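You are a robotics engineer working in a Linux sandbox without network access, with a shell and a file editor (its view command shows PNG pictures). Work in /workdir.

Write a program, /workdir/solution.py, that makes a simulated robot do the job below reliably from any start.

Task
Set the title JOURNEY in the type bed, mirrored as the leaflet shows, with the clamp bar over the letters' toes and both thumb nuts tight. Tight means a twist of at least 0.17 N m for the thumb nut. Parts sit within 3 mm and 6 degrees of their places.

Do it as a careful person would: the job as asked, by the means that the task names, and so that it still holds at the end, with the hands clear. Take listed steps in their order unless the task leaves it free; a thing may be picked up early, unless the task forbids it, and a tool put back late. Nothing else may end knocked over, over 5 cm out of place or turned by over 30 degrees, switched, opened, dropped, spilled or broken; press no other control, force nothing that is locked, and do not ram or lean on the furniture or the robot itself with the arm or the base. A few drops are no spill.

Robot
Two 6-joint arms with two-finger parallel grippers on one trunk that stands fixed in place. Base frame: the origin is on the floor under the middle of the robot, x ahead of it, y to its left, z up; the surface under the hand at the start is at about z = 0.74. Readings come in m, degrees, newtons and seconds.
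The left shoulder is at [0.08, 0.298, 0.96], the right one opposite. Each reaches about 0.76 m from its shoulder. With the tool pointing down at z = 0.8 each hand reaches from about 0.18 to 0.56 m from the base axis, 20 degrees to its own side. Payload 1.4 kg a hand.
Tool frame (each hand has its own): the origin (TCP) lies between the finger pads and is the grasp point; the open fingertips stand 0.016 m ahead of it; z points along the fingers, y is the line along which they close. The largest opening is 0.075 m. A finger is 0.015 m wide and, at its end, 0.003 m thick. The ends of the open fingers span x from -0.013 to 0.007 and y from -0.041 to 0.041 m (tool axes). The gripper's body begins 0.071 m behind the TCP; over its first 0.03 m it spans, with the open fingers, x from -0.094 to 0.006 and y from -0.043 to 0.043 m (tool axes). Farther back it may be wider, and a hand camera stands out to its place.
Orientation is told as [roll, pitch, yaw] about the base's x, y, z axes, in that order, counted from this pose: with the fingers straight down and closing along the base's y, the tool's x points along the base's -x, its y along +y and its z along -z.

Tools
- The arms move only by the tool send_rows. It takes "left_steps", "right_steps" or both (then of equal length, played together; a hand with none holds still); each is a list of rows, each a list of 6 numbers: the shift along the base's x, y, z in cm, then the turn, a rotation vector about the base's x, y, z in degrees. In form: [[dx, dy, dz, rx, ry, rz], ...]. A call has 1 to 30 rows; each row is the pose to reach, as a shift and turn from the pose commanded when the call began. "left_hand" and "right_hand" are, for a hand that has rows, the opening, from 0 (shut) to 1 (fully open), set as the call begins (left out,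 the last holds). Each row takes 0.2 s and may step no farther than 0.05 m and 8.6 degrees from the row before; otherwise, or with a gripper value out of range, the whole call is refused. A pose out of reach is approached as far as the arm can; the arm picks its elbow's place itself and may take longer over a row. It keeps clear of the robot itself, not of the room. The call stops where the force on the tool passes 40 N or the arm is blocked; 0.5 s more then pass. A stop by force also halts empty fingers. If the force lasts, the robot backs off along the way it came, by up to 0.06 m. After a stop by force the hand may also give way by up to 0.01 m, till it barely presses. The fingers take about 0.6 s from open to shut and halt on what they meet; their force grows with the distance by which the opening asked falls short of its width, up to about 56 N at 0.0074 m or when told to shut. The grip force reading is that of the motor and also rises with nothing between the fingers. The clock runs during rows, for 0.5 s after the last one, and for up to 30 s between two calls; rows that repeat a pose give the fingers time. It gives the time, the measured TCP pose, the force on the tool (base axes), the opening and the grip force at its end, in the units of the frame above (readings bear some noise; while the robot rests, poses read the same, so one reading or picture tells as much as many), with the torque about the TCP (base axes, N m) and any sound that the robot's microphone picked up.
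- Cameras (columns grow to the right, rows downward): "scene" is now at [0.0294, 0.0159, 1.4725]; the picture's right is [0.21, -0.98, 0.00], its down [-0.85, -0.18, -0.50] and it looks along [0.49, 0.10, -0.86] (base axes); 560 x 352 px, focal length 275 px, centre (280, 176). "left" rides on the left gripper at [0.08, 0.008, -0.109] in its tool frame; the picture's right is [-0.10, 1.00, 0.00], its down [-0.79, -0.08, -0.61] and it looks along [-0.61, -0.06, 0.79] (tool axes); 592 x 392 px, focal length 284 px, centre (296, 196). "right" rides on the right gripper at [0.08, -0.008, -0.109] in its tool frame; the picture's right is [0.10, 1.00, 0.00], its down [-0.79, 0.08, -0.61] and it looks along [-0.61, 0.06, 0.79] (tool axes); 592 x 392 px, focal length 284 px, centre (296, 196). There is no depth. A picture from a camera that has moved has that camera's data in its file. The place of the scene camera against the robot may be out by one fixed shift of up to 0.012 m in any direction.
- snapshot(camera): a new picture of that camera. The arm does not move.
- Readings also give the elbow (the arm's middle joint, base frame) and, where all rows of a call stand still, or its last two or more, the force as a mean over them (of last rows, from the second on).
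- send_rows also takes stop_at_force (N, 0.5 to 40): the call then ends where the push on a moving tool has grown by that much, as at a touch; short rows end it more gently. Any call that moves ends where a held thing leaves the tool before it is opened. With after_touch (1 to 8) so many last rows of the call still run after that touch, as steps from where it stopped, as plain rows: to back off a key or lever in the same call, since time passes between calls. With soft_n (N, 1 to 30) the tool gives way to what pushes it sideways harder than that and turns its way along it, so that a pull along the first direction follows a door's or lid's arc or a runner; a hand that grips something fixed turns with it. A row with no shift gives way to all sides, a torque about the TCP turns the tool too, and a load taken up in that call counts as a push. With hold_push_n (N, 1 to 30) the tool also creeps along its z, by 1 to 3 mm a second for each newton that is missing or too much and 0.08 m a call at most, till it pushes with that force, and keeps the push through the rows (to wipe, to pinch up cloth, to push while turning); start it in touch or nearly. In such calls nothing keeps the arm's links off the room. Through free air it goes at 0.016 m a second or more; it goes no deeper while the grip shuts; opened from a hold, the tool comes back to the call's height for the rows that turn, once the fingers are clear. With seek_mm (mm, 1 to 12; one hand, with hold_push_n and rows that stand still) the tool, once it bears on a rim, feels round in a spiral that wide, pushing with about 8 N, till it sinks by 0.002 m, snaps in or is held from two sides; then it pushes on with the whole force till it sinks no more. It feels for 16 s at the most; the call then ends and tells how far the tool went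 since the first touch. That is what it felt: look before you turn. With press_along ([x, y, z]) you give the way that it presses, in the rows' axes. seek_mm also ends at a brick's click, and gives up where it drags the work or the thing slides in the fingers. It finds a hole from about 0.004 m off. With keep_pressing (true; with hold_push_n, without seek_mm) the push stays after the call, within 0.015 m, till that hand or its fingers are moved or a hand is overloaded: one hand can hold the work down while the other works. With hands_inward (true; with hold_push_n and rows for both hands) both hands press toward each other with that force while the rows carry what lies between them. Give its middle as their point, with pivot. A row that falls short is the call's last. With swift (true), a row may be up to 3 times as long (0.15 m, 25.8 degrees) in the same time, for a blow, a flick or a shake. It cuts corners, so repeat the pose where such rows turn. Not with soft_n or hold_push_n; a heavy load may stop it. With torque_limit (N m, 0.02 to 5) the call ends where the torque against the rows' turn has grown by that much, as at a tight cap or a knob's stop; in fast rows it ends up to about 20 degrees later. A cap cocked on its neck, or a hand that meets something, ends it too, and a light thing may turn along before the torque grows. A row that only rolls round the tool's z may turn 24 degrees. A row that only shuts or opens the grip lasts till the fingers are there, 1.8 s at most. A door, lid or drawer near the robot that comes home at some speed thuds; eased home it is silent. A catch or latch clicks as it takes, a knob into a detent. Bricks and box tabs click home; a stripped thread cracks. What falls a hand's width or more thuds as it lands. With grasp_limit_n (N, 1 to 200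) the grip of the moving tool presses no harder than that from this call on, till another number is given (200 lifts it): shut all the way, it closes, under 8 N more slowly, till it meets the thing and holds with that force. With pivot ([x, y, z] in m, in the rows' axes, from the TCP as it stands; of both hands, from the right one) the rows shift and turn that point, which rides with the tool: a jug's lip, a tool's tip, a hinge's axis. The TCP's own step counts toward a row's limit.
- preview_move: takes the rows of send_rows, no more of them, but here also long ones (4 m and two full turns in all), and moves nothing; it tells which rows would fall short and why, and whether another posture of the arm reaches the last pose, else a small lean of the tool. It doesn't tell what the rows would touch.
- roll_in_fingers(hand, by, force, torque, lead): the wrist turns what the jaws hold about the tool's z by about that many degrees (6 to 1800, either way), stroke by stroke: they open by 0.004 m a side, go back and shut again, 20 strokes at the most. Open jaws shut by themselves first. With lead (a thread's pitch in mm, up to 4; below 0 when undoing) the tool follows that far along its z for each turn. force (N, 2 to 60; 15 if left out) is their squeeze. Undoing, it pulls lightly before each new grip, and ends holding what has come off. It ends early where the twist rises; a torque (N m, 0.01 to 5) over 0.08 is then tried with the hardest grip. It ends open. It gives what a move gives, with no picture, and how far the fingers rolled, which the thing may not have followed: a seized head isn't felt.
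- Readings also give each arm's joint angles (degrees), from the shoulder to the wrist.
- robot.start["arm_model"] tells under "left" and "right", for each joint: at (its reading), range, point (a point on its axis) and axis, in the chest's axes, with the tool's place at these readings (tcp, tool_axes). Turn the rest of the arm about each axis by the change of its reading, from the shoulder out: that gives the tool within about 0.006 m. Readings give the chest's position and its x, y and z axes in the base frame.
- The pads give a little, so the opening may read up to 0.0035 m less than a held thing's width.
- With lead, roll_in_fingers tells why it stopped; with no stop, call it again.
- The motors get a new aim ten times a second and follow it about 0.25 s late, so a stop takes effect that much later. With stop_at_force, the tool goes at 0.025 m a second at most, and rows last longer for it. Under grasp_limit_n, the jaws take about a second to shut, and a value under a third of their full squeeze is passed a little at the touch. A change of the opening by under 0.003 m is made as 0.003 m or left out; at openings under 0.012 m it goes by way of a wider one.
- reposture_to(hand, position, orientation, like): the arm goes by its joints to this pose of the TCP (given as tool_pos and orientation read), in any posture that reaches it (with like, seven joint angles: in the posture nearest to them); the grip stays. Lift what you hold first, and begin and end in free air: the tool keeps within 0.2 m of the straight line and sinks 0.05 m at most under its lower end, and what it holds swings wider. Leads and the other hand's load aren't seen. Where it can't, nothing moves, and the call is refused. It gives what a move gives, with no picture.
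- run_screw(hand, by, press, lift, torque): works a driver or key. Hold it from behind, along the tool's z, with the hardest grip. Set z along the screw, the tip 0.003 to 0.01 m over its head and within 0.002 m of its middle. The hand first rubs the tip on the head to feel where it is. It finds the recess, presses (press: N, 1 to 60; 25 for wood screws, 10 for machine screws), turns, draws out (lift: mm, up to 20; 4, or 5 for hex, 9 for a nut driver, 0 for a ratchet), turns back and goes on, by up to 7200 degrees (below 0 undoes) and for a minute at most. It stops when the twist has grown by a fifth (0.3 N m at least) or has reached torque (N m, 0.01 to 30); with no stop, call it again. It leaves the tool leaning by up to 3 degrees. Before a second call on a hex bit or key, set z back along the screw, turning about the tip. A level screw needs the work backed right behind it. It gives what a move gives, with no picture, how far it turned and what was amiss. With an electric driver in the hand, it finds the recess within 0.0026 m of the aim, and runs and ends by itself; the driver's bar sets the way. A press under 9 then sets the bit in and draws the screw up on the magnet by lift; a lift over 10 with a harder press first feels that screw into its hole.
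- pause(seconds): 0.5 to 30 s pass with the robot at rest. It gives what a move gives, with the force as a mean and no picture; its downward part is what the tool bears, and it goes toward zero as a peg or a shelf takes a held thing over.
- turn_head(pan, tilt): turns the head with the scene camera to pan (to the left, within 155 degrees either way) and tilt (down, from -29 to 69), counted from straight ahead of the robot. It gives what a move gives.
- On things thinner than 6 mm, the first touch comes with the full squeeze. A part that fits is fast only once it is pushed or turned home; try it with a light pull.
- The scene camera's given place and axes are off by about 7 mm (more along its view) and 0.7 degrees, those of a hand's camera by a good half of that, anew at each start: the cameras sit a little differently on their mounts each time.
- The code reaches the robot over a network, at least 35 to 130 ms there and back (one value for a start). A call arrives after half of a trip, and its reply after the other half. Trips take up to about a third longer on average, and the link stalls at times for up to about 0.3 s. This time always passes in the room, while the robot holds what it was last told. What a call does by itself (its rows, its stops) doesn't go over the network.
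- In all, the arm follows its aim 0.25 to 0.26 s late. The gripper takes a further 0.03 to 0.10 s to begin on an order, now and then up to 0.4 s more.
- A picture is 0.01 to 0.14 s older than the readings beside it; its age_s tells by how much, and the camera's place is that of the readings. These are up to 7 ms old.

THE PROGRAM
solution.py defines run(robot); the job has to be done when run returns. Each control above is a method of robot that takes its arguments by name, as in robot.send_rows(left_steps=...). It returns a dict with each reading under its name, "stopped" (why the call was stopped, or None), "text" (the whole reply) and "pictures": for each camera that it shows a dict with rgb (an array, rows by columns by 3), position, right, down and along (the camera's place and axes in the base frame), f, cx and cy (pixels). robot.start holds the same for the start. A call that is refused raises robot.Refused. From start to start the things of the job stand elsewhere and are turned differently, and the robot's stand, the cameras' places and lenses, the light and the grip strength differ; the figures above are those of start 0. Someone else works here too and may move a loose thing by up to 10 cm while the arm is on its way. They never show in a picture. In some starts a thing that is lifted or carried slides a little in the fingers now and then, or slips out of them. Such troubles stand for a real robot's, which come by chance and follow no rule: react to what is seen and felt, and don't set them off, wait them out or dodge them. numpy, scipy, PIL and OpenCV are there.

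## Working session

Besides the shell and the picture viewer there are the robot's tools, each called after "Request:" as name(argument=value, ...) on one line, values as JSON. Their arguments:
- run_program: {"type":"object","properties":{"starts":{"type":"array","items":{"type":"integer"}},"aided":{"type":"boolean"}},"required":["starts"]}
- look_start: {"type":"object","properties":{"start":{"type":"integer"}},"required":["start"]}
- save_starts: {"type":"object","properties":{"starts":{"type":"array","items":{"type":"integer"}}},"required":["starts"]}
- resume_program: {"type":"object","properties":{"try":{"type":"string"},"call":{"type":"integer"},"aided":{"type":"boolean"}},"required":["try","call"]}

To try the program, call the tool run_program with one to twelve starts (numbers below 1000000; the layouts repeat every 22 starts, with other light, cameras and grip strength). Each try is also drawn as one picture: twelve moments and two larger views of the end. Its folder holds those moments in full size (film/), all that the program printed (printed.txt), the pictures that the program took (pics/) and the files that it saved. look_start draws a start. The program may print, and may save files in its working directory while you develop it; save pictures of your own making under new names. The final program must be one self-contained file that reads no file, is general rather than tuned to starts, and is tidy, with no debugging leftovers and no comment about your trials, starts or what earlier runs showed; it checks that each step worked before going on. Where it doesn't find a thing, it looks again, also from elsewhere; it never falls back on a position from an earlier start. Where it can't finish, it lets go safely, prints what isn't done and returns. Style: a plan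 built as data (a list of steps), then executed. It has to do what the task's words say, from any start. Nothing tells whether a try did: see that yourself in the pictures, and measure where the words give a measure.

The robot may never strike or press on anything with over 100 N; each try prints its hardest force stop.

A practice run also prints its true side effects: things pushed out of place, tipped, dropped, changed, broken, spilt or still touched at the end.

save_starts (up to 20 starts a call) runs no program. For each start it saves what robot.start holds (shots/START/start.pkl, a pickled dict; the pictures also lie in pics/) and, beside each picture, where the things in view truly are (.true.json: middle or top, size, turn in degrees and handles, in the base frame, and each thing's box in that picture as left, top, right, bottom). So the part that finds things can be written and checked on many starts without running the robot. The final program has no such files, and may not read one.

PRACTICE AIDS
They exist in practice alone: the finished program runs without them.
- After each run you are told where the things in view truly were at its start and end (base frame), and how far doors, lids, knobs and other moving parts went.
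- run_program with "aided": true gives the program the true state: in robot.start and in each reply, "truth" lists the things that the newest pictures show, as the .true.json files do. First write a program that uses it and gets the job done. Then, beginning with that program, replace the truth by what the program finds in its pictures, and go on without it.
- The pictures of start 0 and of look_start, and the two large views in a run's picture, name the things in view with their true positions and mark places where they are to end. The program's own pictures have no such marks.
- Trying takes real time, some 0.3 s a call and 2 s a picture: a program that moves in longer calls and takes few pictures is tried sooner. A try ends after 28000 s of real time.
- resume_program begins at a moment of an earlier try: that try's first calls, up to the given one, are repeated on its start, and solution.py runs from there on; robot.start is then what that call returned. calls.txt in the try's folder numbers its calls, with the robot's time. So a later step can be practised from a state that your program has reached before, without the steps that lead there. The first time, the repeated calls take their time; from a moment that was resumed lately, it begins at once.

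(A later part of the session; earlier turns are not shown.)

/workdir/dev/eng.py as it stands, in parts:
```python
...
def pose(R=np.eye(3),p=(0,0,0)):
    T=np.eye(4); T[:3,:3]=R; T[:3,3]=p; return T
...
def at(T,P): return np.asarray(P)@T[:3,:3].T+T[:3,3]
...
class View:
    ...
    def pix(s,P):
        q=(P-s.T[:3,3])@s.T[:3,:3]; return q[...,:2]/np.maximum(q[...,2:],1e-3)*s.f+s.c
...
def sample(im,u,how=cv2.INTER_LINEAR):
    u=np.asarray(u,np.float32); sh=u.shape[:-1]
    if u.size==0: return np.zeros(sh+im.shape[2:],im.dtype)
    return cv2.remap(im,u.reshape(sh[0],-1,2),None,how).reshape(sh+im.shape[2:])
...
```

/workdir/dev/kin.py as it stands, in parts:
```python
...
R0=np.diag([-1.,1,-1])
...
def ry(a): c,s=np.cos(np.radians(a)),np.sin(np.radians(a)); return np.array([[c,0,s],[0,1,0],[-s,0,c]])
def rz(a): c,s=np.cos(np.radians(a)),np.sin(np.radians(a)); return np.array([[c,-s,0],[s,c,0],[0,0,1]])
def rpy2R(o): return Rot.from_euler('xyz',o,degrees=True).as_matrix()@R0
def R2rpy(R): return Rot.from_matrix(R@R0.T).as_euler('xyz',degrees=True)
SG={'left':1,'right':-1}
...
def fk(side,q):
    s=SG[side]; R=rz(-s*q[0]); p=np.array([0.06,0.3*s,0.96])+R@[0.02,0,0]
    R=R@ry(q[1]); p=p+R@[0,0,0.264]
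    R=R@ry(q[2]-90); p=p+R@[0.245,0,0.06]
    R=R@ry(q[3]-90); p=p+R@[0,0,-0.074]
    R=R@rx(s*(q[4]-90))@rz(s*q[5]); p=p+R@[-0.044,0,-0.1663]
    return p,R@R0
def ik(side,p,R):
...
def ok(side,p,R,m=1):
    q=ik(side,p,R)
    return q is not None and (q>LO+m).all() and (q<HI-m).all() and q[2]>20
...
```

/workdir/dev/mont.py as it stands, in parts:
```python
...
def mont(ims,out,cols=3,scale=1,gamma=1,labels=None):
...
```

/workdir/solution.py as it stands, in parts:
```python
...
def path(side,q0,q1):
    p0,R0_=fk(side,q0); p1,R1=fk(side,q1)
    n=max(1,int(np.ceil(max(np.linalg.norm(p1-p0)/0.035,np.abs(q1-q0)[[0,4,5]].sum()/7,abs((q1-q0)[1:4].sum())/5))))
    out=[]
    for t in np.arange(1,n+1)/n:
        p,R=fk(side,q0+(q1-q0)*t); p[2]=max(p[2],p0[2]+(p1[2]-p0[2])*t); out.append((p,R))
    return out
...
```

```bash
cd /workdir; cat > /tmp/fr.py <<'E'
import sys; sys.path.insert(0,'dev')
from hand import *
np.set_printoptions(precision=2,suppress=True,linewidth=200,floatmode='fixed',sign=' ')
for st,side,k in ((15,'left',10),(4,'right',3)):
            log,fr=pickle.load(open(f'runs/008_start{st}/log.pkl','rb'))
            F=[f for f in fr if f[0]==side and f[1]==k]
            C=np.array([ik(side,f[2],f[3]) for f in F]); Q=np.array([ik(side,f[4][side+'_tool_pos'],rpy2R(f[4][side+'_orientation'])) for f in F])
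            print(C[0])
            for i,f in enumerate(F): print(C[i]-C[0],Q[i]-C[0],(np.array(f[4][side+'_tool_pos'])-f[2])*1e3,f[4]['time_s'],np.array(f[4][side+'_joint angles'])[[0,1,3,4,5,6]]-Q[i])
E
python3 /tmp/fr.py
```

```text
[ 16.21  63.22  41.80  75.46  59.31  54.42]
[ 0.00  0.00  0.00  0.00  0.00  0.00] [ 0.08  0.10 -0.20  0.19  0.21 -0.38] [-0.51  0.06 -0.43] 58.2 [ 0.00 -0.11  0.20 -0.14 -0.02  0.07]
[-0.17  0.01 -0.80  0.11 -0.53 -0.53] [-0.03  0.08 -0.49  0.12 -0.41 -0.47] [-1.72 -0.54 -1.99] 59.2 [ 0.01 -0.09  0.19 -0.08  0.00  0.06]
[-0.51  0.21  0.74 -0.55 -0.42  1.26] [-0.29  0.07  1.53 -0.96 -0.29  1.10] [-2.15 -0.93 -2.51] 60.1 [-0.02 -0.09  0.17 -0.10 -0.02 -0.02]
[ 0.18 -0.10  0.20  0.70  0.43  0.17] [ 0.13 -0.39  1.53 -0.21  0.15  0.34] [-1.04  0.04 -2.80] 61.1 [-0.04  0.07 -0.23  0.16  0.04 -0.06]
[ 0.09 -0.02  0.09 -0.17  0.08  0.21] [ 0.03 -0.46  1.01 -0.75 -0.01  0.30] [-0.39  0.35 -0.17] 62.0 [ 0.05  0.05 -0.11 -0.01 -0.00  0.08]
[ 0.42 -0.07 -0.10  0.92  0.13 -0.30] [ 0.21 -0.80  0.90  0.35 -0.01 -0.04] [ 0.52  1.29  2.01] 63.0 [-0.02  0.08 -0.09  0.10 -0.00 -0.08]
[-0.18 -0.11 -0.88  0.01  0.13  0.33] [-0.07 -0.50  0.28 -0.53  0.13  0.44] [-2.04 -0.43 -1.75] 64.0 [-0.04  0.08 -0.18  0.07 -0.04  0.04]
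[-0.09 -0.06 -0.05 -0.06  0.10 -0.12] [-0.09 -0.38  0.77 -0.62  0.09 -0.02] [-0.44  0.07 -0.86] 64.9 [ 0.07 -0.03  0.03 -0.03  0.00  0.00]
[ 0.12 -0.07  0.48  0.04  0.32  0.20] [ 0.13 -0.16  0.28  0.23  0.40  0.20] [ 0.21 -0.02  1.50] 65.9 [-0.05  0.05 -0.07  0.02 -0.10 -0.02]
[ 0.13  0.04 -0.23 -0.36 -0.08 -0.11] [ 0.13 -0.33  0.22 -0.75  0.11  0.01] [ 0.43  0.25  0.71] 66.8 [-0.05  0.22 -0.42  0.29 -0.02 -0.03]
[ 0.26 -0.65  0.10 -0.09 -0.85 -0.16] [ 0.21 -0.36  0.97 -0.46 -0.72  0.07] [-1.75  1.12 -6.07] 67.9 [-0.03  0.15 -0.17  0.10  0.01  0.01]
[ 0.22 -0.34 -0.06 -0.34  0.70 -0.10] [ 0.14 -0.23 -0.42 -0.09  0.38 -0.19] [ 0.33 -0.10  1.31] 68.9 [ 0.05  0.02  0.02  0.04  0.02  0.08]
[-0.15  0.57  0.65  1.02  0.07  0.41] [ 0.00  0.01  1.61  0.49  0.09  0.38] [-1.41 -0.83  0.43] 69.9 [-0.02  0.08 -0.11  0.05  0.00 -0.00]
[-0.04  0.01 -0.12 -0.38  0.22  0.06] [-0.02 -0.14  1.19 -0.94  0.28  0.35] [-2.43  0.53 -4.38] 71.0 [ 0.00  0.02 -0.09  0.08  0.01  0.03]
[ 0.00 -0.26  0.17 -0.29  0.18  0.04] [ 0.02 -0.52  1.37 -0.94  0.24  0.38] [-1.45  0.23 -2.90] 71.9 [ 0.06 -0.09  0.13 -0.12  0.05  0.00]
[ 0.01  0.22  0.25  0.35  0.05 -0.08] [ 0.06 -0.50  1.40 -0.17  0.14  0.06] [-1.29  0.11  0.88] 72.9 [ 0.02  0.09 -0.20  0.21  0.05  0.02]
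[-0.02 -0.17  0.16 -0.09  0.14 -0.23] [ 0.01 -0.26  0.27  0.01  0.13 -0.12] [-0.64 -0.09  0.41] 74.1 [-0.02 -0.05  0.13 -0.17  0.06  0.01]
[ 0.45 -0.33 -0.53 -1.51 -1.31  0.34] [ 0.38 -0.31 -0.28 -1.45 -0.91  0.28] [-0.54  1.67 -2.03] 75.1 [ 0.00 -0.20  0.38 -0.21 -0.00  0.01]
[-0.23  0.46 -0.44  0.74  0.55 -0.58] [-0.09  0.44 -0.23  0.78  0.31 -0.69] [-1.62 -1.24 -0.19] 76.1 [-0.02 -0.06  0.13 -0.13 -0.02 -0.02]
[-0.09  0.16  0.81  0.44  0.51 -0.49] [-0.03 -0.11  1.88  0.00  0.44 -0.36] [-2.13 -0.14 -2.03] 77.0 [ 0.01 -0.00 -0.08  0.04  0.05  0.04]
[ 0.06  0.07  0.08 -0.05  0.42 -0.23] [-0.02 -0.29  1.08 -0.51  0.44 -0.23] [-1.07  1.07 -1.35] 78.0 [ 0.00  0.07 -0.08  0.05 -0.05  0.01]
[ 0.21  0.35 -0.03 -0.11 -0.09 -0.15] [ 0.10 -0.07  1.15 -0.83  0.03 -0.18] [-0.52  1.43 -1.82] 78.9 [-0.01 -0.24  0.35 -0.23  0.06  0.07]
[-0.13  0.13  0.28 -0.43  0.40 -0.04] [-0.06 -0.43  1.71 -1.31  0.07 -0.15] [-1.78 -0.83 -0.87] 79.9 [-0.05  0.12 -0.21  0.15  0.02 -0.06]
[  53.07   35.08   79.80   44.78  102.16   35.33]
[ 0.00  0.00  0.00  0.00  0.00  0.00] [ 0.12  0.20  0.15 -0.01  0.25  0.32] [-0.87 -0.36 -2.28] 151.1 [ 0.00  0.02 -0.04  0.02 -0.01 -0.05]
[-0.13 -0.38 -0.16  0.26 -0.57  0.53] [ 0.13 -0.21  0.09 -0.01 -0.19  0.40] [-1.00  0.24 -2.40] 152.1 [-0.00  0.03  0.01 -0.08 -0.07 -0.04]
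[ 0.17  1.61  1.07 -0.01  0.25 -1.30] [ 0.33  1.55  0.60 -0.08  0.33 -1.12] [ 0.81  3.03  2.81] 153.1 [-0.01  0.07 -0.10  0.10  0.01  0.08]
[ 0.52  0.69  1.06  0.16 -0.04 -0.46] [ 0.58  1.21  0.73  0.29  0.02 -0.76] [ 0.01  0.32 -2.43] 154.0 [-0.06  0.01  0.07 -0.07 -0.08  0.02]
[-0.31  0.14  0.43  0.47 -0.08 -0.29] [ 0.15  0.75  0.06  0.79  0.02 -0.29] [-2.80  1.90 -3.06] 155.0 [-0.02  0.07 -0.05  0.03  0.02 -0.05]
[-0.02 -0.14  0.07 -0.24 -0.07  0.09] [ 0.22  0.51 -0.62  0.55  0.03  0.07] [-1.76  0.48 -2.28] 156.0 [ 0.01  0.01  0.02 -0.04 -0.09 -0.00]
[ 0.21  0.15  0.78 -0.18  0.32  0.03] [ 0.28  0.46  0.38  0.13  0.22  0.06] [-0.52  0.84 -0.60] 156.9 [-0.06  0.06 -0.08  0.09 -0.07  0.00]
[-0.20  0.56 -1.75  0.29  0.34  0.73] [-0.12  0.55 -1.68  0.40  0.19  0.38] [-1.30 -0.15 -0.40] 157.9 [ 0.04 -0.03  0.08 -0.08  0.05 -0.01]
[-0.03 -0.15  0.42  0.40 -0.03  0.14] [ 0.04  0.00  0.60  0.27 -0.06  0.10] [-0.87 -0.10 -2.04] 158.9 [-0.02  0.02  0.10 -0.06  0.01 -0.03]
[ 0.21 -0.14 -0.43  1.36 -0.82  0.03] [ 0.19  0.06 -0.10  1.21 -0.71  0.04] [-0.40 -1.33 -3.14] 159.8 [ 0.03  0.06 -0.00 -0.09  0.05  0.02]
[-0.34  0.15  2.70 -0.69 -1.73  1.16] [-0.16  0.06  2.51 -0.49 -1.63  0.97] [-0.77  0.81  1.50] 160.8 [-0.02  0.06 -0.11  0.00 -0.02 -0.01]
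[ 0.22 -0.06 -0.07 -0.37  0.41 -0.25] [ 0.13  0.02  0.30 -0.55  0.31 -0.00] [-0.40 -1.02 -2.36] 161.8 [-0.01 -0.00  0.00  0.07  0.03  0.07]
[ 0.25 -0.42 -0.16  0.47  1.07 -0.31] [ 0.22 -0.02  0.04  0.37  0.98 -0.33] [-0.73 -0.83 -4.11] 162.8 [ 0.00  0.04 -0.14  0.04  0.07 -0.01]
[-0.06  0.50 -0.12  0.30  0.49  0.52] [ 0.01  0.17 -0.06  0.21  0.40  0.11] [-0.27  0.57  2.31] 163.8 [ 0.02 -0.05  0.06 -0.10  0.05  0.05]
[ 0.33 -0.09  0.12  0.38  0.29  0.77] [ 0.25 -0.11  0.66 -0.10  0.41  0.55] [ 0.42 -1.32 -2.20] 164.8 [-0.03  0.03 -0.06  0.02 -0.07  0.02]
[ 0.21  0.54  0.46 -0.14  0.44 -0.16] [ 0.26  0.09  0.65 -0.19  0.52  0.21] [-0.32  0.23  2.62] 165.7 [-0.03  0.03 -0.05  0.01 -0.07 -0.04]
[ 0.02  0.27 -0.84 -0.50  0.37  0.18] [-0.06  0.19 -0.71 -0.43  0.22  0.10] [-0.31 -0.89 -0.20] 166.7 [-0.02  0.03 -0.09  0.04 -0.08 -0.04]
[ 0.11  0.64  0.16  0.25  0.18 -0.17] [ 0.13  0.38  0.12  0.12  0.28  0.11] [ 0.72  1.01  2.38] 167.7 [-0.00 -0.06 -0.02 -0.00 -0.03 -0.05]
[-0.14  0.15 -0.32 -0.08 -0.20 -0.17] [-0.13  0.47 -0.66  0.13  0.01 -0.29] [ 0.72 -0.11 -0.89] 168.6 [-0.04 -0.05  0.16 -0.12 -0.07 -0.05]
[ 0.17 -0.83 -0.44 -0.54  1.04 -0.74] [ 0.18 -0.41 -0.63 -0.09  0.80 -0.47] [-1.56 -0.42 -2.81] 169.6 [ 0.04  0.03 -0.07  0.01 -0.05  0.03]
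[ 0.07  0.03 -0.25  0.01  0.20  0.13] [ 0.05 -0.30 -0.54  0.20  0.43 -0.18] [ 1.38  0.08  4.04] 170.6 [-0.03 -0.08  0.05 -0.09 -0.09 -0.05]
[ 0.18 -0.11 -0.03  0.33 -0.08 -0.18] [ 0.12 -0.28 -0.33  0.59  0.06 -0.14] [ 1.08  0.03  2.75] 171.5 [ 0.00  0.00  0.03 -0.07 -0.02  0.01]
[ 0.56 -1.06  1.09 -0.50 -0.72  1.00] [ 0.45 -0.74  1.09 -0.42 -0.59  0.91] [ 0.56 -1.46 -2.64] 172.5 [-0.03  0.06 -0.09  0.14  0.03  0.06]
```

```bash
cd /workdir; cat > dev/exp.py <<'E'
def path(side,q0,q1):
    n=1
    while True:
        p0,R0_=fk(side,q0); p1,R1=fk(side,q1); out=[(p0,R0_)]
        for t in np.arange(1,n+1)/n:
            p,R=fk(side,q0+(q1-q0)*t); p[2]=max(p[2],p0[2]+(p1[2]-p0[2])*t); out.append((p,R))
        if all(np.linalg.norm(a[0]-b[0])<.04 and Rot.from_matrix(a[1]@b[1].T).magnitude()<.14 for a,b in zip(out,out[1:])): return out[1:]
        n+=1
class A(Arm):
    def play(s,poses,**kw):
        while poses:
            m=30 if len(poses)<=30 and Rot.from_matrix(poses[-1][1]@s.R.T).magnitude()<.5 else 20
            ch,poses=poses[:m],poses[m:]
            rows=[list(np.r_[(p-s.p)*100,Rot.from_matrix(R@s.R.T).as_rotvec(degrees=True)]) for p,R in ch]
            s.r=s.robot.send_rows(**{s.side+'_steps':rows},**kw); s.p,s.R=ch[-1]
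        return s.r
    def to(s,q):
        ps=path(s.side,ik(s.side,s.p,s.R),q); r=s.play(ps+[ps[-1]])
        if np.linalg.norm(np.array(r[s.side+'_tool_pos'])-s.p)>0.015:
            print('short',s.p,r[s.side+'_tool_pos']); s.p=np.array(r[s.side+'_tool_pos']); s.R=rpy2R(r[s.side+'_orientation'])
            s.r=s.robot.reposture_to(hand=s.side,position=list(s.p),orientation=list(R2rpy(s.R)))
        return s.r
    def err(s,p,R): return np.r_[(np.array(s.r[s.side+'_tool_pos'])-p)*1e3,Rot.from_matrix(rpy2R(s.r[s.side+'_orientation'])@R.T).as_rotvec(degrees=True)]
def lean(r): return {k:v for k,v in r.items() if k not in('pictures','truth')}
E
cat dev/kin.py dev/exp.py > solution.py; cat >> solution.py <<'E'
def run(robot):
    rng=np.random.default_rng(1); out={}
    arms={s:A(robot,s) for s in SG}
    park={s:ik(s,[0.25,0.5*SG[s],0.95],rz(45*SG[s])@R0) for s in SG}
    for s in SG: arms[s].to(park[s])
    for s,a in arms.items():
        for yaw in (-45+70,-45-40):
            p=np.array([.31,0,.81]); R=rz(yaw*SG[s])@R0; q=ik(s,p,R); a.to(q)
            def away():
                d=rng.normal(0,.008,3); a.play([(p+d,Rot.from_rotvec(rng.normal(0,.02,3)).as_matrix()@R)]*2+[(p,R)]*2)
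            def rec(k): out.setdefault((k,s,yaw),[]).append(a.err(p,R))
            for t in range(5):
                away(); rec('plain'); a.play([(p,R)]*8); rec('hold')
                cp,cR=p.copy(),R.copy()
                for i in range(5):
                    e=a.err(p,R); cp=cp-e[:3]*1e-3*.8; cR=Rot.from_rotvec(-.8*e[3:],degrees=True).as_matrix()@cR; a.play([(cp,cR)]); rec('it%d'%i)
                amp=np.array([.4,.7,-.7,.7,.6,.6])
                away(); a.play([fk(s,q+amp*(-1)**i*(1-i/10)) for i in range(11)]); rec('dith1')
                away(); a.play([fk(s,q+amp*(-1)**(i//2)*(1-i//2/7)) for i in range(15)]); rec('dith2')
                away(); a.play([fk(s,q+2*amp*(-1)**i*(1-i/12)) for i in range(13)]); rec('dith3')
                a.play([(p+[0,0,.035],R)]*2+[(p+[0,0,.02],R)]*2); out.setdefault(('above',s,yaw),[]).append(a.err(p+[0,0,.02],R)); a.play([(p+[0,0,.02*(1-i/5)],R) for i in range(1,6)]); rec('down')
        a.to(park[s])
    pickle.dump(out,open('log.pkl','wb'))
E
cat > /tmp/e.py <<'E'
import pickle,sys,numpy as np
np.set_printoptions(precision=2,suppress=True,linewidth=200,floatmode='fixed',sign=' ')
O=[pickle.load(open(f,'rb')) for f in sys.argv[1:]]
for k in dict.fromkeys(k[0] for k in O[0]):
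    G=[np.array(v) for o in O for kk,v in o.items() if kk[0]==k]
    print(k.ljust(8),'rms',np.sqrt(np.mean(np.vstack(G)**2,0)),'scatter',np.sqrt(np.mean([g.var(0,ddof=1) for g in G],0)),'max',abs(np.vstack(G)).max(0)[:3])
E
```

```text
(no output)
```

Request:
run_program(starts=[4,15])

```text
start 4: the program ran to its end; ended at 509 s after 308 calls; force stops 0; side effects: none; picture: runs/009_start4/film.png
truly, at the start (base frame, m): type bed middle [0.452, 0.089, 0.758], turned -79.0 degrees; wood letter middle [0.45, 0.422, 0.76], turned -10.0 degrees; wood letter middle [0.284, 0.35, 0.752], turned 148.0 degrees; wood letter middle [0.541, 0.427, 0.76], turned 157.0 degrees; wood letter middle [0.476, 0.315, 0.76], turned -163.0 degrees; wood letter middle [0.338, 0.339, 0.752], turned -134.0 degrees; wood letter middle [0.584, 0.333, 0.76], turned -64.0 degrees; wood letter middle [0.595, 0.232, 0.756], turned -105.0 degrees; clamp bar middle [0.459, -0.148, 0.763], turned 144.0 degrees; thumb nut middle [0.405, -0.304, 0.757], turned -4.0 degrees; thumb nut middle [0.461, -0.301, 0.757], turned -38.0 degrees; clamp board middle [0.469, -0.209, 0.744], turned -96.0 degrees; spare letter middle [0.497, 0.4, 0.76], turned -87.0 degrees; spare letter middle [0.433, 0.28, 0.76], turned -96.0 degrees; letter board middle [0.5, 0.34, 0.744], turned -90.0 degrees
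truly, at the end (base frame, m): type bed middle [0.452, 0.089, 0.758], turned -79.0 degrees; wood letter middle [0.45, 0.422, 0.76], turned -10.0 degrees; wood letter middle [0.284, 0.35, 0.752], turned 148.0 degrees; wood letter middle [0.541, 0.427, 0.76], turned 157.0 degrees; wood letter middle [0.476, 0.315, 0.76], turned -163.0 degrees; wood letter middle [0.338, 0.339, 0.752], turned -134.0 degrees; wood letter middle [0.584, 0.333, 0.76], turned -64.0 degrees; wood letter middle [0.595, 0.232, 0.756], turned -105.0 degrees; clamp bar middle [0.459, -0.148, 0.763], turned 144.0 degrees; thumb nut middle [0.405, -0.304, 0.757], turned -4.0 degrees; thumb nut middle [0.461, -0.301, 0.757], turned -38.0 degrees; spare letter middle [0.497, 0.4, 0.76], turned -87.0 degrees; spare letter middle [0.433, 0.28, 0.76], turned -96.0 degrees; letter board middle [0.5, 0.34, 0.744], turned -90.0 degrees; den door knob middle [0.248, -0.891, 0.935], turned to -0.0 degrees (shut 0.0, open 50.0); clamp board middle [0.469, -0.209, 0.744], turned -96.0 degrees
truly, parts that move: den door knob turns from 0 (shut) to 50 (open) degrees: -0 at the start, -0 to -0 on the way, -0 at the end

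start 15: the program ran to its end; ended at 506 s after 308 calls; force stops 0; side effects: none; picture: runs/009_start15/film.png
truly, at the start (base frame, m): type bed middle [0.496, -0.023, 0.758], turned -171.0 degrees; wood letter middle [0.434, 0.193, 0.76], turned 125.0 degrees; wood letter middle [0.422, 0.274, 0.76], turned -86.0 degrees; wood letter middle [0.622, 0.24, 0.75], turned -167.0 degrees; wood letter middle [0.551, 0.149, 0.76], turned 7.0 degrees; wood letter middle [0.332, 0.215, 0.752], turned -124.0 degrees; wood letter middle [0.557, 0.281, 0.76], turned -101.0 degrees; wood letter middle [0.559, 0.083, 0.756], turned 15.0 degrees; clamp bar middle [0.507, -0.361, 0.763], turned -85.0 degrees; thumb nut middle [0.458, -0.364, 0.757], turned 0.0 degrees; thumb nut middle [0.374, -0.402, 0.749], turned 114.0 degrees; spare letter middle [0.433, 0.13, 0.76], turned -96.0 degrees; clamp board middle [0.475, -0.364, 0.744], turned -85.0 degrees; spare letter middle [0.497, 0.25, 0.76], turned -87.0 degrees; letter board middle [0.5, 0.19, 0.744], turned -90.0 degrees
truly, at the end (base frame, m): type bed middle [0.496, -0.023, 0.758], turned -171.0 degrees; wood letter middle [0.434, 0.193, 0.76], turned 125.0 degrees; wood letter middle [0.422, 0.274, 0.76], turned -86.0 degrees; wood letter middle [0.622, 0.24, 0.75], turned -167.0 degrees; wood letter middle [0.551, 0.149, 0.76], turned 7.0 degrees; wood letter middle [0.332, 0.215, 0.752], turned -124.0 degrees; wood letter middle [0.557, 0.281, 0.76], turned -101.0 degrees; wood letter middle [0.559, 0.083, 0.756], turned 15.0 degrees; clamp bar middle [0.507, -0.361, 0.763], turned -85.0 degrees; thumb nut middle [0.458, -0.364, 0.757], turned 0.0 degrees; thumb nut middle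 [0.374, -0.402, 0.749], turned 114.0 degrees; clamp board middle [0.475, -0.364, 0.744], turned -85.0 degrees; spare letter middle [0.497, 0.25, 0.76], turned -87.0 degrees; letter board middle [0.5, 0.19, 0.744], turned -90.0 degrees; spare letter middle [0.433, 0.13, 0.76], turned -96.0 degrees
```

```bash
cd /workdir; python3 /tmp/e.py runs/009*/log.pkl
```

```text
plain    rms [ 1.04  1.30  2.06  0.34  0.25  0.15] scatter [ 0.88  1.21  2.00  0.32  0.23  0.14] max [ 2.10  3.70  4.00]
hold     rms [ 0.99  1.27  2.04  0.34  0.24  0.14] scatter [ 0.79  1.18  1.97  0.32  0.23  0.14] max [ 2.10  3.60  4.00]
it0      rms [ 0.71  0.57  0.88  0.18  0.16  0.13] scatter [ 0.75  0.57  0.80  0.18  0.17  0.13] max [ 2.00  1.20  2.00]
it1      rms [ 0.65  0.53  0.75  0.16  0.16  0.13] scatter [ 0.62  0.50  0.67  0.17  0.15  0.13] max [ 1.60  1.30  1.90]
it2      rms [ 0.58  0.67  0.94  0.19  0.15  0.12] scatter [ 0.60  0.68  0.93  0.18  0.15  0.12] max [ 1.70  1.50  2.40]
it3      rms [ 0.55  0.51  0.89  0.15  0.12  0.15] scatter [ 0.57  0.48  0.87  0.15  0.13  0.15] max [ 1.40  1.20  2.20]
it4      rms [ 0.59  0.69  0.98  0.14  0.16  0.13] scatter [ 0.60  0.69  0.98  0.15  0.17  0.12] max [ 1.50  1.60  2.30]
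dith1    rms [ 0.54  0.39  0.53  0.10  0.12  0.11] scatter [ 0.33  0.38  0.39  0.08  0.09  0.08] max [ 1.40  1.10  1.00]
dith2    rms [ 0.54  0.43  0.63  0.13  0.12  0.11] scatter [ 0.43  0.40  0.59  0.10  0.11  0.10] max [ 1.30  0.90  1.60]
dith3    rms [ 0.58  0.43  0.55  0.11  0.13  0.10] scatter [ 0.47  0.36  0.46  0.08  0.10  0.09] max [ 1.50  1.30  1.40]
above    rms [ 0.88  1.02  3.01  0.29  0.24  0.10] scatter [ 0.49  0.63  0.72  0.07  0.11  0.09] max [ 1.70  2.30  4.60]
down     rms [ 0.70  0.75  2.59  0.20  0.17  0.08] scatter [ 0.39  0.40  0.51  0.08  0.10  0.08] max [ 1.90  1.60  3.40]
```

```bash
cd /workdir; ls runs/009_start4/film | head -20; cat > /tmp/s.py <<'E'
import sys; sys.path.insert(0,'dev')
from hand import *; from mont import *
ims=[]
for st in (4,5,15):
    p=pickle.load(open(f'runs/008_start{st}/log.pkl','rb'))[0][0][2]; v=View(p)
    X,Y=np.meshgrid(np.arange(.9,.05,-.002),np.arange(.7,-.7,-.002),indexing='ij')
    im=sample(v.rgb,v.pix(np.dstack([X,Y,0*X+.745])),cv2.INTER_CUBIC).copy()
    for x in np.arange(.1,.9,.1):
        for y in np.arange(-.6,.7,.1): cv2.circle(im,(round((.7-y)/.002),round((.9-x)/.002)),2,(255,0,0),-1)
    ims.append(im)
import glob
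ims.append(cv2.resize(cv2.imread(sorted(glob.glob('runs/009_start4/film/*'))[3])[...,::-1],(700,425)))
mont(ims,'/tmp/a.png',cols=2,scale=1.2)
E
python3 /tmp/s.py
```

```text
00_0s.png
01_23s.png
02_50s.png
03_80s.png
04_104s.png
05_133s.png
06_169s.png
07_209s.png
08_261s.png
09_345s.png
10_430s.png
11_509s.png
```

View /tmp/a.png

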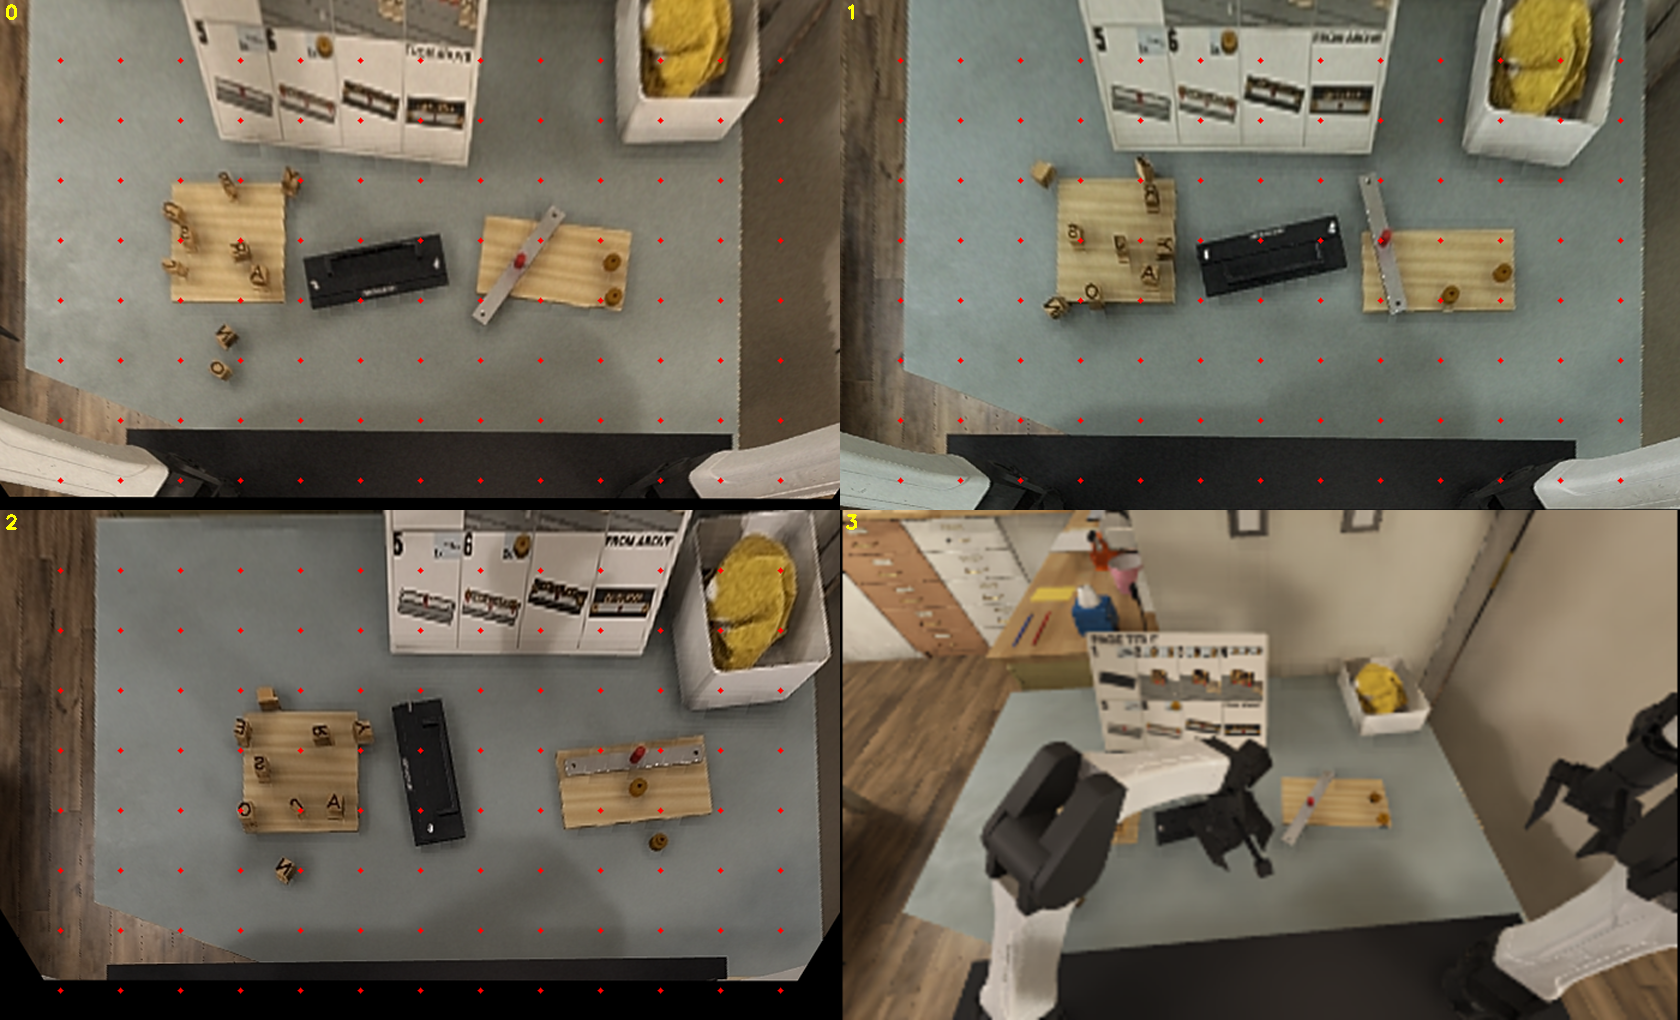

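```bash
cd /workdir; cat dev/kin.py dev/exp.py > solution.py; cat >> solution.py <<'E'
def run(robot):
    rng=np.random.default_rng(int(abs(robot.start['left_tool_pos'][1])*1e4)); out=[]
    arms={s:A(robot,s) for s in SG}
    park={s:ik(s,[0.22,0.53*SG[s],0.95],rz(50*SG[s])@R0) for s in SG}
    for s in SG: arms[s].to(park[s])
    r=robot.turn_head(pan=0,tilt=56); sn=robot.snapshot(camera='scene')
    for s,a in arms.items():
        n=0
        while n<150:
            p=np.array([rng.uniform(.15,.36),SG[s]*rng.uniform(-.15,.5),rng.uniform(.755,.86)])
            R=Rot.from_rotvec(rz(rng.uniform(0,360))@[rng.uniform(0,40),0,0],degrees=True).as_matrix()@rz(rng.uniform(0,360))@R0
            if not ok(s,p,R): continue
            n+=1; ps=path(s,park[s],ik(s,[.33,.2*SG[s],.88],R0))[3::4]+path(s,ik(s,[.33,.2*SG[s],.88],R0),ik(s,p,R))[::-4][::-1]
            rows=[list(np.r_[(x-a.p)*100,Rot.from_matrix(X@a.R.T).as_rotvec(degrees=True)]) for x,X in ps]
            try: t=robot.preview_move(**{s+'_steps':rows})['text']
            except robot.Refused as e: t='REF '+str(e)
            out.append((s,p,R,len(rows),t))
    pickle.dump((sn,out),open('log.pkl','wb'))
E
```

```text
(no output)
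```

Request:
run_program(starts=[23,24])

```text
start 23: the program ran to its end; ended at 37 s after 304 calls; force stops 0; side effects: none; picture: runs/010_start23/film.png
truly, at the start (base frame, m): type bed middle [0.429, -0.084, 0.758], turned 170.0 degrees; wood letter middle [0.489, 0.146, 0.76], turned -93.0 degrees; wood letter middle [0.434, 0.13, 0.76], turned -75.0 degrees; wood letter middle [0.56, 0.177, 0.76], turned -9.0 degrees; wood letter middle [0.589, 0.042, 0.757], turned -139.0 degrees; wood letter middle [0.242, 0.117, 0.752], turned -36.0 degrees; wood letter middle [0.544, 0.099, 0.76], turned -135.0 degrees; wood letter middle [0.477, 0.068, 0.76], turned 59.0 degrees; clamp bar middle [0.486, -0.496, 0.763], turned -175.0 degrees; thumb nut middle [0.494, -0.244, 0.752], turned -5.0 degrees; clamp board middle [0.474, -0.386, 0.744], turned -89.0 degrees; spare letter middle [0.49, 0.206, 0.76], turned -88.0 degrees; spare letter middle [0.425, 0.087, 0.76], turned -97.0 degrees; letter board middle [0.492, 0.146, 0.744], turned -91.0 degrees
truly, at the end (base frame, m): type bed middle [0.429, -0.084, 0.758], turned 170.0 degrees; wood letter middle [0.489, 0.146, 0.76], turned -93.0 degrees; wood letter middle [0.434, 0.13, 0.76], turned -75.0 degrees; wood letter middle [0.56, 0.177, 0.76], turned -9.0 degrees; wood letter middle [0.589, 0.042, 0.757], turned -139.0 degrees; wood letter middle [0.242, 0.117, 0.752], turned -36.0 degrees; wood letter middle [0.544, 0.099, 0.76], turned -135.0 degrees; wood letter middle [0.477, 0.068, 0.76], turned 59.0 degrees; clamp bar middle [0.486, -0.496, 0.763], turned -175.0 degrees; thumb nut middle [0.537, -0.429, 0.757], turned -115.0 degrees; clamp board middle [0.474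, -0.386, 0.744], turned -89.0 degrees

start 24: the program ran to its end; ended at 44 s after 304 calls; force stops 0; side effects: none; picture: runs/010_start24/film.png
truly, at the start (base frame, m): type bed middle [0.441, -0.011, 0.758], turned 86.0 degrees; wood letter middle [0.341, 0.219, 0.752], turned -50.0 degrees; wood letter middle [0.402, 0.315, 0.76], turned -100.0 degrees; wood letter middle [0.585, 0.181, 0.76], turned 111.0 degrees; wood letter middle [0.494, 0.184, 0.76], turned 172.0 degrees; wood letter middle [0.471, 0.243, 0.76], turned -46.0 degrees; wood letter middle [0.59, 0.246, 0.76], turned -145.0 degrees; wood letter middle [0.597, 0.131, 0.755], turned 95.0 degrees; clamp bar middle [0.541, -0.368, 0.763], turned 10.0 degrees; thumb nut middle [0.513, -0.226, 0.757], turned -94.0 degrees; thumb nut middle [0.381, -0.286, 0.752], turned 85.0 degrees; clamp board middle [0.463, -0.283, 0.744], turned -86.0 degrees; spare letter middle [0.497, 0.3, 0.76], turned -87.0 degrees; spare letter middle [0.433, 0.18, 0.76], turned -96.0 degrees; letter board middle [0.5, 0.24, 0.744], turned -90.0 degrees
truly, at the end (base frame, m): type bed middle [0.441, -0.011, 0.758], turned 86.0 degrees; wood letter middle [0.341, 0.219, 0.752], turned -50.0 degrees; wood letter middle [0.402, 0.315, 0.76], turned -100.0 degrees; wood letter middle [0.585, 0.181, 0.76], turned 111.0 degrees; wood letter middle [0.494, 0.184, 0.76], turned 172.0 degrees; wood letter middle [0.471, 0.243, 0.76], turned -46.0 degrees; wood letter middle [0.59, 0.246, 0.76], turned -145.0 degrees; wood letter middle [0.597, 0.131, 0.755], turned 95.0 degrees; clamp bar middle [0.541, -0.368, 0.763], turned 10.0 degrees; thumb nut middle [0.513, -0.226, 0.757], turned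 -94.0 degrees; thumb nut middle [0.381, -0.286, 0.752], turned 85.0 degrees; clamp board middle [0.463, -0.283, 0.744], turned -86.0 degrees; spare letter middle [0.497, 0.3, 0.76], turned -87.0 degrees; letter board middle [0.5, 0.24, 0.744], turned -90.0 degrees; spare letter middle [0.433, 0.18, 0.76], turned -96.0 degrees
```

```bash
cd /workdir; cat > /tmp/p.py <<'E'
import sys,glob,re,collections; sys.path.insert(0,'dev')
from hand import *
O=sum([pickle.load(open(f,'rb'))[1] for f in glob.glob('runs/010*/log.pkl')],[])
c=collections.Counter(re.sub(r'[-\d.]+','#',o[4]) for o in O)
for k,n in c.most_common(12): print(n,k[:330])
E
python3 /tmp/p.py
```

```text
363 every row is in reach
54 left hand would fall short: row # (row #: the arm would meet the robot's body; short by # m and # degrees; no clear posture reaches the last pose from here)
45 right hand would fall short: row # (row #: the arm would meet the robot's body; short by # m and # degrees; no clear posture reaches the last pose from here)
33 left hand would fall short: row # (row #: the arm would meet the robot's body; short by # m and # degrees; no clear posture reaches the last pose from here; it does with the tool turned by [#, #, #] degrees about the base axes)
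32 right hand would fall short: row # (row #: the arm would meet the robot's body; short by # m and # degrees; no clear posture reaches the last pose from here; it does with the tool turned by [#, #, #] degrees about the base axes)
10 right hand would fall short: row #, # (row #: the arm would meet the robot's body; short by # m and # degrees; no clear posture reaches the last pose from here)
10 right hand would fall short: row # (row #: joint # at its end (# is at the shoulder); short by # m and # degrees; another posture of the arm reaches the last pose)
9 left hand would fall short: row # (row #: joint # at its end (# is at the shoulder); short by # m and # degrees; another posture of the arm reaches the last pose)
9 left hand would fall short: row #, # (row #: the arm would meet the robot's body; short by # m and # degrees; no clear posture reaches the last pose from here)
5 left hand would fall short: row #, # (row #: joint # at its end (# is at the shoulder); short by # m and # degrees; another posture of the arm reaches the last pose)
5 right hand would fall short: row # (row #: joint # at its end (# is at the shoulder); short by # m and # degrees; no clear posture reaches the last pose from here; it does with the tool turned by [#, #, #] degrees about the base axes)
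4 left hand would fall short: row # (row #: joint # at its end (# is at the shoulder); short by # m and # degrees; no clear posture reaches the last pose from here; it does with the tool turned by [#, #, #] degrees about the base axes)
```

```bash
cd /workdir; cat > /tmp/p.py <<'E'
import sys,glob,re,collections; sys.path.insert(0,'dev')
from hand import *
O=sum([pickle.load(open(f,'rb'))[1] for f in glob.glob('runs/010*/log.pkl')],[])
for o in O:
    if 'joint' in o[4] and 'at its end' in o[4] and np.random.rand()<.3: print(o[0],ik(*o[:3]).round(0),o[3],o[4][:130])
O=[o for o in O if 'at its end' not in o[4]]
y=np.array(['body' in o[4] for o in O])
def pts(o):
    T=pose(o[2],o[1]); q=ik(*o[:3]); s=SG[o[0]]
    w=at(T,[-.044,0,-.1663]); R=rz(-s*q[0])@ry(q[1]+q[2]+q[3]-180)
    return np.array([o[1],at(T,[.085,0,-.115]),at(T,[-.044,0,-.10]),w,w+R@[0,0,.074]])
P=np.array([pts(o) for o in O])
from scipy.optimize import differential_evolution
def dist(p):
    x0,z0,z1=p[:3]
    d=np.hypot(np.maximum(P[...,0]-x0,0),np.maximum(np.maximum(z0-P[...,2],P[...,2]-z1),0))
    return (d-p[3:]).min(1)
r=differential_evolution(lambda p:(1/(1+np.exp(np.clip(dist(p)*np.where(y,-1,1)/.003,-50,50)))).sum(),[(.1,.18),(.75,.96),(.9,1.0)]+[(0,.12)]*5,seed=1,maxiter=300)
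print(r.x,r.fun,len(y),y.sum()); d=dist(r.x); print(np.sort(d[y])[-25:],np.sort(d[~y])[:25])
for i in np.argsort(-d*y)[:8]: print(O[i][0],d[i],P[i].round(3).tolist(),O[i][3],O[i][4][:100])
E
python3 /tmp/p.py
```

```text
left [  62.   59.   66.   54.   84. -103.] 8 left hand would fall short: row 7, 8 (row 7: joint 6 at its end (1 is at the shoulder); short by 0.038 m and 149.0 degrees; anothe
left [ 51.  26. 117.  70. 103. -93.] 7 left hand would fall short: row 7 (row 7: joint 6 at its end (1 is at the shoulder); short by 0.008 m and 122.0 degrees; another p
right [  62.    3.  133.   45.   89. -107.] 8 right hand would fall short: row 7, 8 (row 7: joint 6 at its end (1 is at the shoulder); short by 0.016 m and 137.0 degrees; anoth
right [  32.   18.  137.   12.   72. -110.] 7 right hand would fall short: row 7 (row 7: joint 6 at its end (1 is at the shoulder); short by 0.015 m and 117.0 degrees; another 
right [  83.   42.   99.   67.   98. -103.] 8 right hand would fall short: row 7, 8 (row 7: joint 6 at its end (1 is at the shoulder); short by 0.024 m and 138.0 degrees; no cl
right [ 45.  23. 114.  13.  64. -96.] 7 right hand would fall short: row 7 (row 7: joint 6 at its end (1 is at the shoulder); short by 0.027 m and 127.0 degrees; another 
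right [ 43.  17. 133.  30. 127. -94.] 7 right hand would fall short: row 7 (row 7: joint 6 at its end (1 is at the shoulder); short by 0.008 m and 111.0 degrees; another 
right [ 74.  29.  96.  58.  84. -91.] 8 right hand would fall short: row 7, 8 (row 7: joint 6 at its end (1 is at the shoulder); short by 0.032 m and 157.0 degrees; no cl
left [ 86.  48.  94.  39. 107. -83.] 8 left hand would fall short: row 7, 8 (row 7: joint 6 at its end (1 is at the shoulder); short by 0.039 m and 155.0 degrees; no cle
left [ 80.  14. 141.   8. 119. -94.] 8 left hand would fall short: row 7, 8 (row 7: joint 6 at its end (1 is at the shoulder); short by 0.021 m and 137.0 degrees; no cle
left [  31.    8.  130.   54.  104. -107.] 7 left hand would fall short: row 7 (row 7: joint 6 at its end (1 is at the shoulder); short by 0.004 m and 110.0 degrees; another p
left [ 54.  14. 128.  20.  79. -99.] 7 left hand would fall short: row 7 (row 7: joint 6 at its end (1 is at the shoulder); short by 0.023 m and 126.0 degrees; another p
left [  71.   17.  126.   43.   85. -106.] 8 left hand would fall short: row 7, 8 (row 7: joint 6 at its end (1 is at the shoulder); short by 0.02 m and 140.0 degrees; no clea
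right [ 70.  24. 115.  44.  98. -89.] 7 right hand would fall short: row 7 (row 7: joint 6 at its end (1 is at the shoulder); short by 0.023 m and 131.0 degrees; no clear
right [  58.   25.  117.   27.   85. -101.] 7 right hand would fall short: row 7 (row 7: joint 6 at its end (1 is at the shoulder); short by 0.026 m and 125.0 degrees; another 
right [ 60.  29. 109.  24.  71. -98.] 8 right hand would fall short: row 8 (row 8: joint 6 at its end (1 is at the shoulder); short by 0.032 m and 130.0 degrees; another 
[0.1202 0.8578 0.9    0.0861 0.     0.116  0.0444 0.0032] 41.16317354518159 551 188
[-0.0081 -0.0079 -0.0079 -0.006  -0.0058 -0.0051 -0.0049 -0.0043 -0.004  -0.0031 -0.0023 -0.0023 -0.0022 -0.0018 -0.0008 -0.0002  0.0005  0.0013  0.002
  0.003   0.005   0.0184  0.0284  0.0316  0.0425] [-0.1003 -0.0744 -0.0702 -0.0674 -0.0666 -0.0475 -0.0414 -0.0358 -0.0259 -0.0227 -0.0202 -0.0193 -0.018  -0.0177 -0.017  -0.0149 -0.0135 -0.0119 -0.0113
 -0.0095 -0.009  -0.0083 -0.0073 -0.0038 -0.0038]
left 0.042467199568122865 [[0.31, 0.319, 0.785], [0.18, 0.36, 0.828], [0.279, 0.3, 0.888], [0.238, 0.302, 0.94], [0.192, 0.301, 0.998]] 4 left hand would fall short: row 4 (row 4: the arm would meet the robot's body; short by 0.006 m and 
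left 0.03159599173507768 [[0.293, 0.002, 0.757], [0.16, 0.036, 0.796], [0.268, 0.007, 0.863], [0.229, 0.016, 0.915], [0.211, 0.046, 0.981]] 4 left hand would fall short: row 4 (row 4: the arm would meet the robot's body; short by 0.052 m and 
right 0.028400154556425222 [[0.267, -0.014, 0.766], [0.175, -0.09, 0.845], [0.265, -0.0, 0.874], [0.244, -0.011, 0.936], [0.232, -0.03, 1.007]] 4 right hand would fall short: row 4 (row 4: the arm would meet the robot's body; short by 0.014 m and
left 0.01844830048631145 [[0.241, 0.351, 0.772], [0.139, 0.391, 0.863], [0.268, 0.399, 0.866], [0.257, 0.427, 0.925], [0.264, 0.431, 0.999]] 4 left hand would fall short: row 4 (row 4: the arm would meet the robot's body; short by 0.016 m and 
right 0.004959600063403333 [[0.252, -0.111, 0.789], [0.165, -0.202, 0.856], [0.241, -0.106, 0.898], [0.218, -0.123, 0.957], [0.197, -0.147, 1.024]] 4 right hand would fall short: row 4 (row 4: the arm would meet the robot's body; short by 0.009 m and
left 0.003036789426124814 [[0.222, 0.116, 0.801], [0.18, 0.196, 0.912], [0.239, 0.081, 0.903], [0.238, 0.083, 0.969], [0.235, 0.086, 1.043]] 4 left hand would fall short: row 4 (row 4: the arm would meet the robot's body; short by 0.004 m and 
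left 0.0019690264437132593 [[0.21, 0.108, 0.782], [0.146, 0.208, 0.862], [0.238, 0.119, 0.887], [0.236, 0.145, 0.948], [0.22, 0.159, 1.019]] 4 left hand would fall short: row 4 (row 4: the arm would meet the robot's body; short by 0.011 m and 
right 0.0012737511454772726 [[0.169, -0.018, 0.773], [0.133, 0.032, 0.902], [0.237, -0.031, 0.857], [0.258, -0.026, 0.92], [0.269, -0.01, 0.992]] 4 right hand would fall short: row 4 (row 4: the arm would meet the robot's body; short by 0.026 m and
```

```bash
cd /workdir; cat > /tmp/p.py <<'E'
import sys,glob,re,collections; sys.path.insert(0,'dev')
from hand import *
O=sum([pickle.load(open(f,'rb'))[1] for f in glob.glob('runs/010*/log.pkl')],[])
O=[o for o in O if 'at its end' not in o[4]]
y=np.array(['body' in o[4] for o in O])
def pts(o):
    T=pose(o[2],o[1]); q=ik(*o[:3]); s=SG[o[0]]
    w=at(T,[-.044,0,-.1663]); R=rz(-s*q[0])@ry(q[1]+q[2]+q[3]-180)
    return np.array([o[1],at(T,[.09,0,-.12]),at(T,[-.044,.04,-.08]),at(T,[-.044,-.04,-.08]),w,w+R@[0,0,.074]])
P=np.array([pts(o) for o in O])
from scipy.optimize import differential_evolution
def dist(p):
    x0,z0,z1,y1=p[:4]
    d=np.c_[P[...,0:1]-x0,np.maximum(z0-P[...,2:],P[...,2:]-z1),abs(P[...,1:2])-y1]
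    d=np.linalg.norm(np.maximum(d,0),axis=2)+np.minimum(d.max(2),0)
    return (d-p[4:][[0,1,2,2,3,4]]).min(1)
for seed in (1,2):
  r=differential_evolution(lambda p:(1/(1+np.exp(np.clip(dist(p)*np.where(y,-1,1)/.003,-50,50)))).sum(),[(.1,.18),(.6,.96),(.9,1.0),(.3,.6)]+[(0.01,.09)]*5,seed=seed,maxiter=400,tol=1e-4)
  print(r.x,r.fun,len(y),y.sum()); d=dist(r.x); print(np.sort(d[y])[-15:],np.sort(d[~y])[:15])
for i in list(np.argsort(-d*y)[:4])+list(np.argsort(d*~y)[:4]): print(O[i][0],d[i].round(3),P[i].round(3).tolist(),O[i][4][:100])
E
python3 /tmp/p.py
```

```text
[0.1116 0.7734 0.9    0.4162 0.0813 0.01   0.0882 0.0753 0.0708] 34.58967610311818 551 188
[0.0012 0.0015 0.0018 0.0044 0.0056 0.0063 0.0065 0.0065 0.0086 0.0107 0.0114 0.0181 0.0316 0.0437 0.0519] [-0.0237 -0.0224 -0.0207 -0.0175 -0.011  -0.0103 -0.0085 -0.0078 -0.0061 -0.0055 -0.0041 -0.0032 -0.0027 -0.0025 -0.002 ]
[0.1115 0.7748 0.9    0.4161 0.0815 0.01   0.0885 0.0482 0.0626] 34.589388832997756 551 188
[0.0011 0.0014 0.0017 0.0043 0.0055 0.0062 0.0064 0.0064 0.0085 0.0106 0.0115 0.018  0.0317 0.0436 0.052 ] [-0.0238 -0.0225 -0.0208 -0.0176 -0.0111 -0.0103 -0.0086 -0.0079 -0.0061 -0.0056 -0.0041 -0.0033 -0.0029 -0.0026 -0.0021]
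left 0.052 [[0.31, 0.319, 0.785], [0.173, 0.362, 0.829], [0.306, 0.336, 0.883], [0.276, 0.265, 0.861], [0.238, 0.302, 0.94], [0.192, 0.301, 0.998]] left hand would fall short: row 4 (row 4: the arm would meet the robot's body; short by 0.006 m and 
right 0.044 [[0.267, -0.014, 0.766], [0.17, -0.094, 0.848], [0.244, 0.032, 0.851], [0.298, -0.026, 0.86], [0.244, -0.011, 0.936], [0.232, -0.03, 1.007]] right hand would fall short: row 4 (row 4: the arm would meet the robot's body; short by 0.014 m and
left 0.032 [[0.293, 0.002, 0.757], [0.153, 0.037, 0.797], [0.29, 0.043, 0.847], [0.27, -0.035, 0.846], [0.229, 0.016, 0.915], [0.211, 0.046, 0.981]] left hand would fall short: row 4 (row 4: the arm would meet the robot's body; short by 0.052 m and 
right 0.018 [[0.252, -0.111, 0.789], [0.16, -0.207, 0.859], [0.218, -0.075, 0.875], [0.279, -0.126, 0.884], [0.218, -0.123, 0.957], [0.197, -0.147, 1.024]] right hand would fall short: row 4 (row 4: the arm would meet the robot's body; short by 0.009 m and
left -0.024 [[0.216, 0.443, 0.84], [0.292, 0.499, 0.958], [0.158, 0.456, 0.92], [0.172, 0.524, 0.88], [0.156, 0.536, 0.973], [0.169, 0.568, 1.038]] every row is in reach
left -0.022 [[0.17, 0.293, 0.856], [0.171, 0.185, 0.96], [0.198, 0.327, 0.946], [0.256, 0.289, 0.906], [0.262, 0.285, 1.001], [0.295, 0.282, 1.068]] every row is in reach
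left -0.021 [[0.232, 0.157, 0.833], [0.231, 0.278, 0.923], [0.256, 0.134, 0.927], [0.177, 0.143, 0.915], [0.207, 0.163, 1.003], [0.192, 0.177, 1.074]] every row is in reach
right -0.018 [[0.172, -0.436, 0.785], [0.129, -0.365, 0.91], [0.24, -0.37, 0.817], [0.242, -0.439, 0.857], [0.27, -0.363, 0.907], [0.286, -0.368, 0.979]] every row is in reach
```

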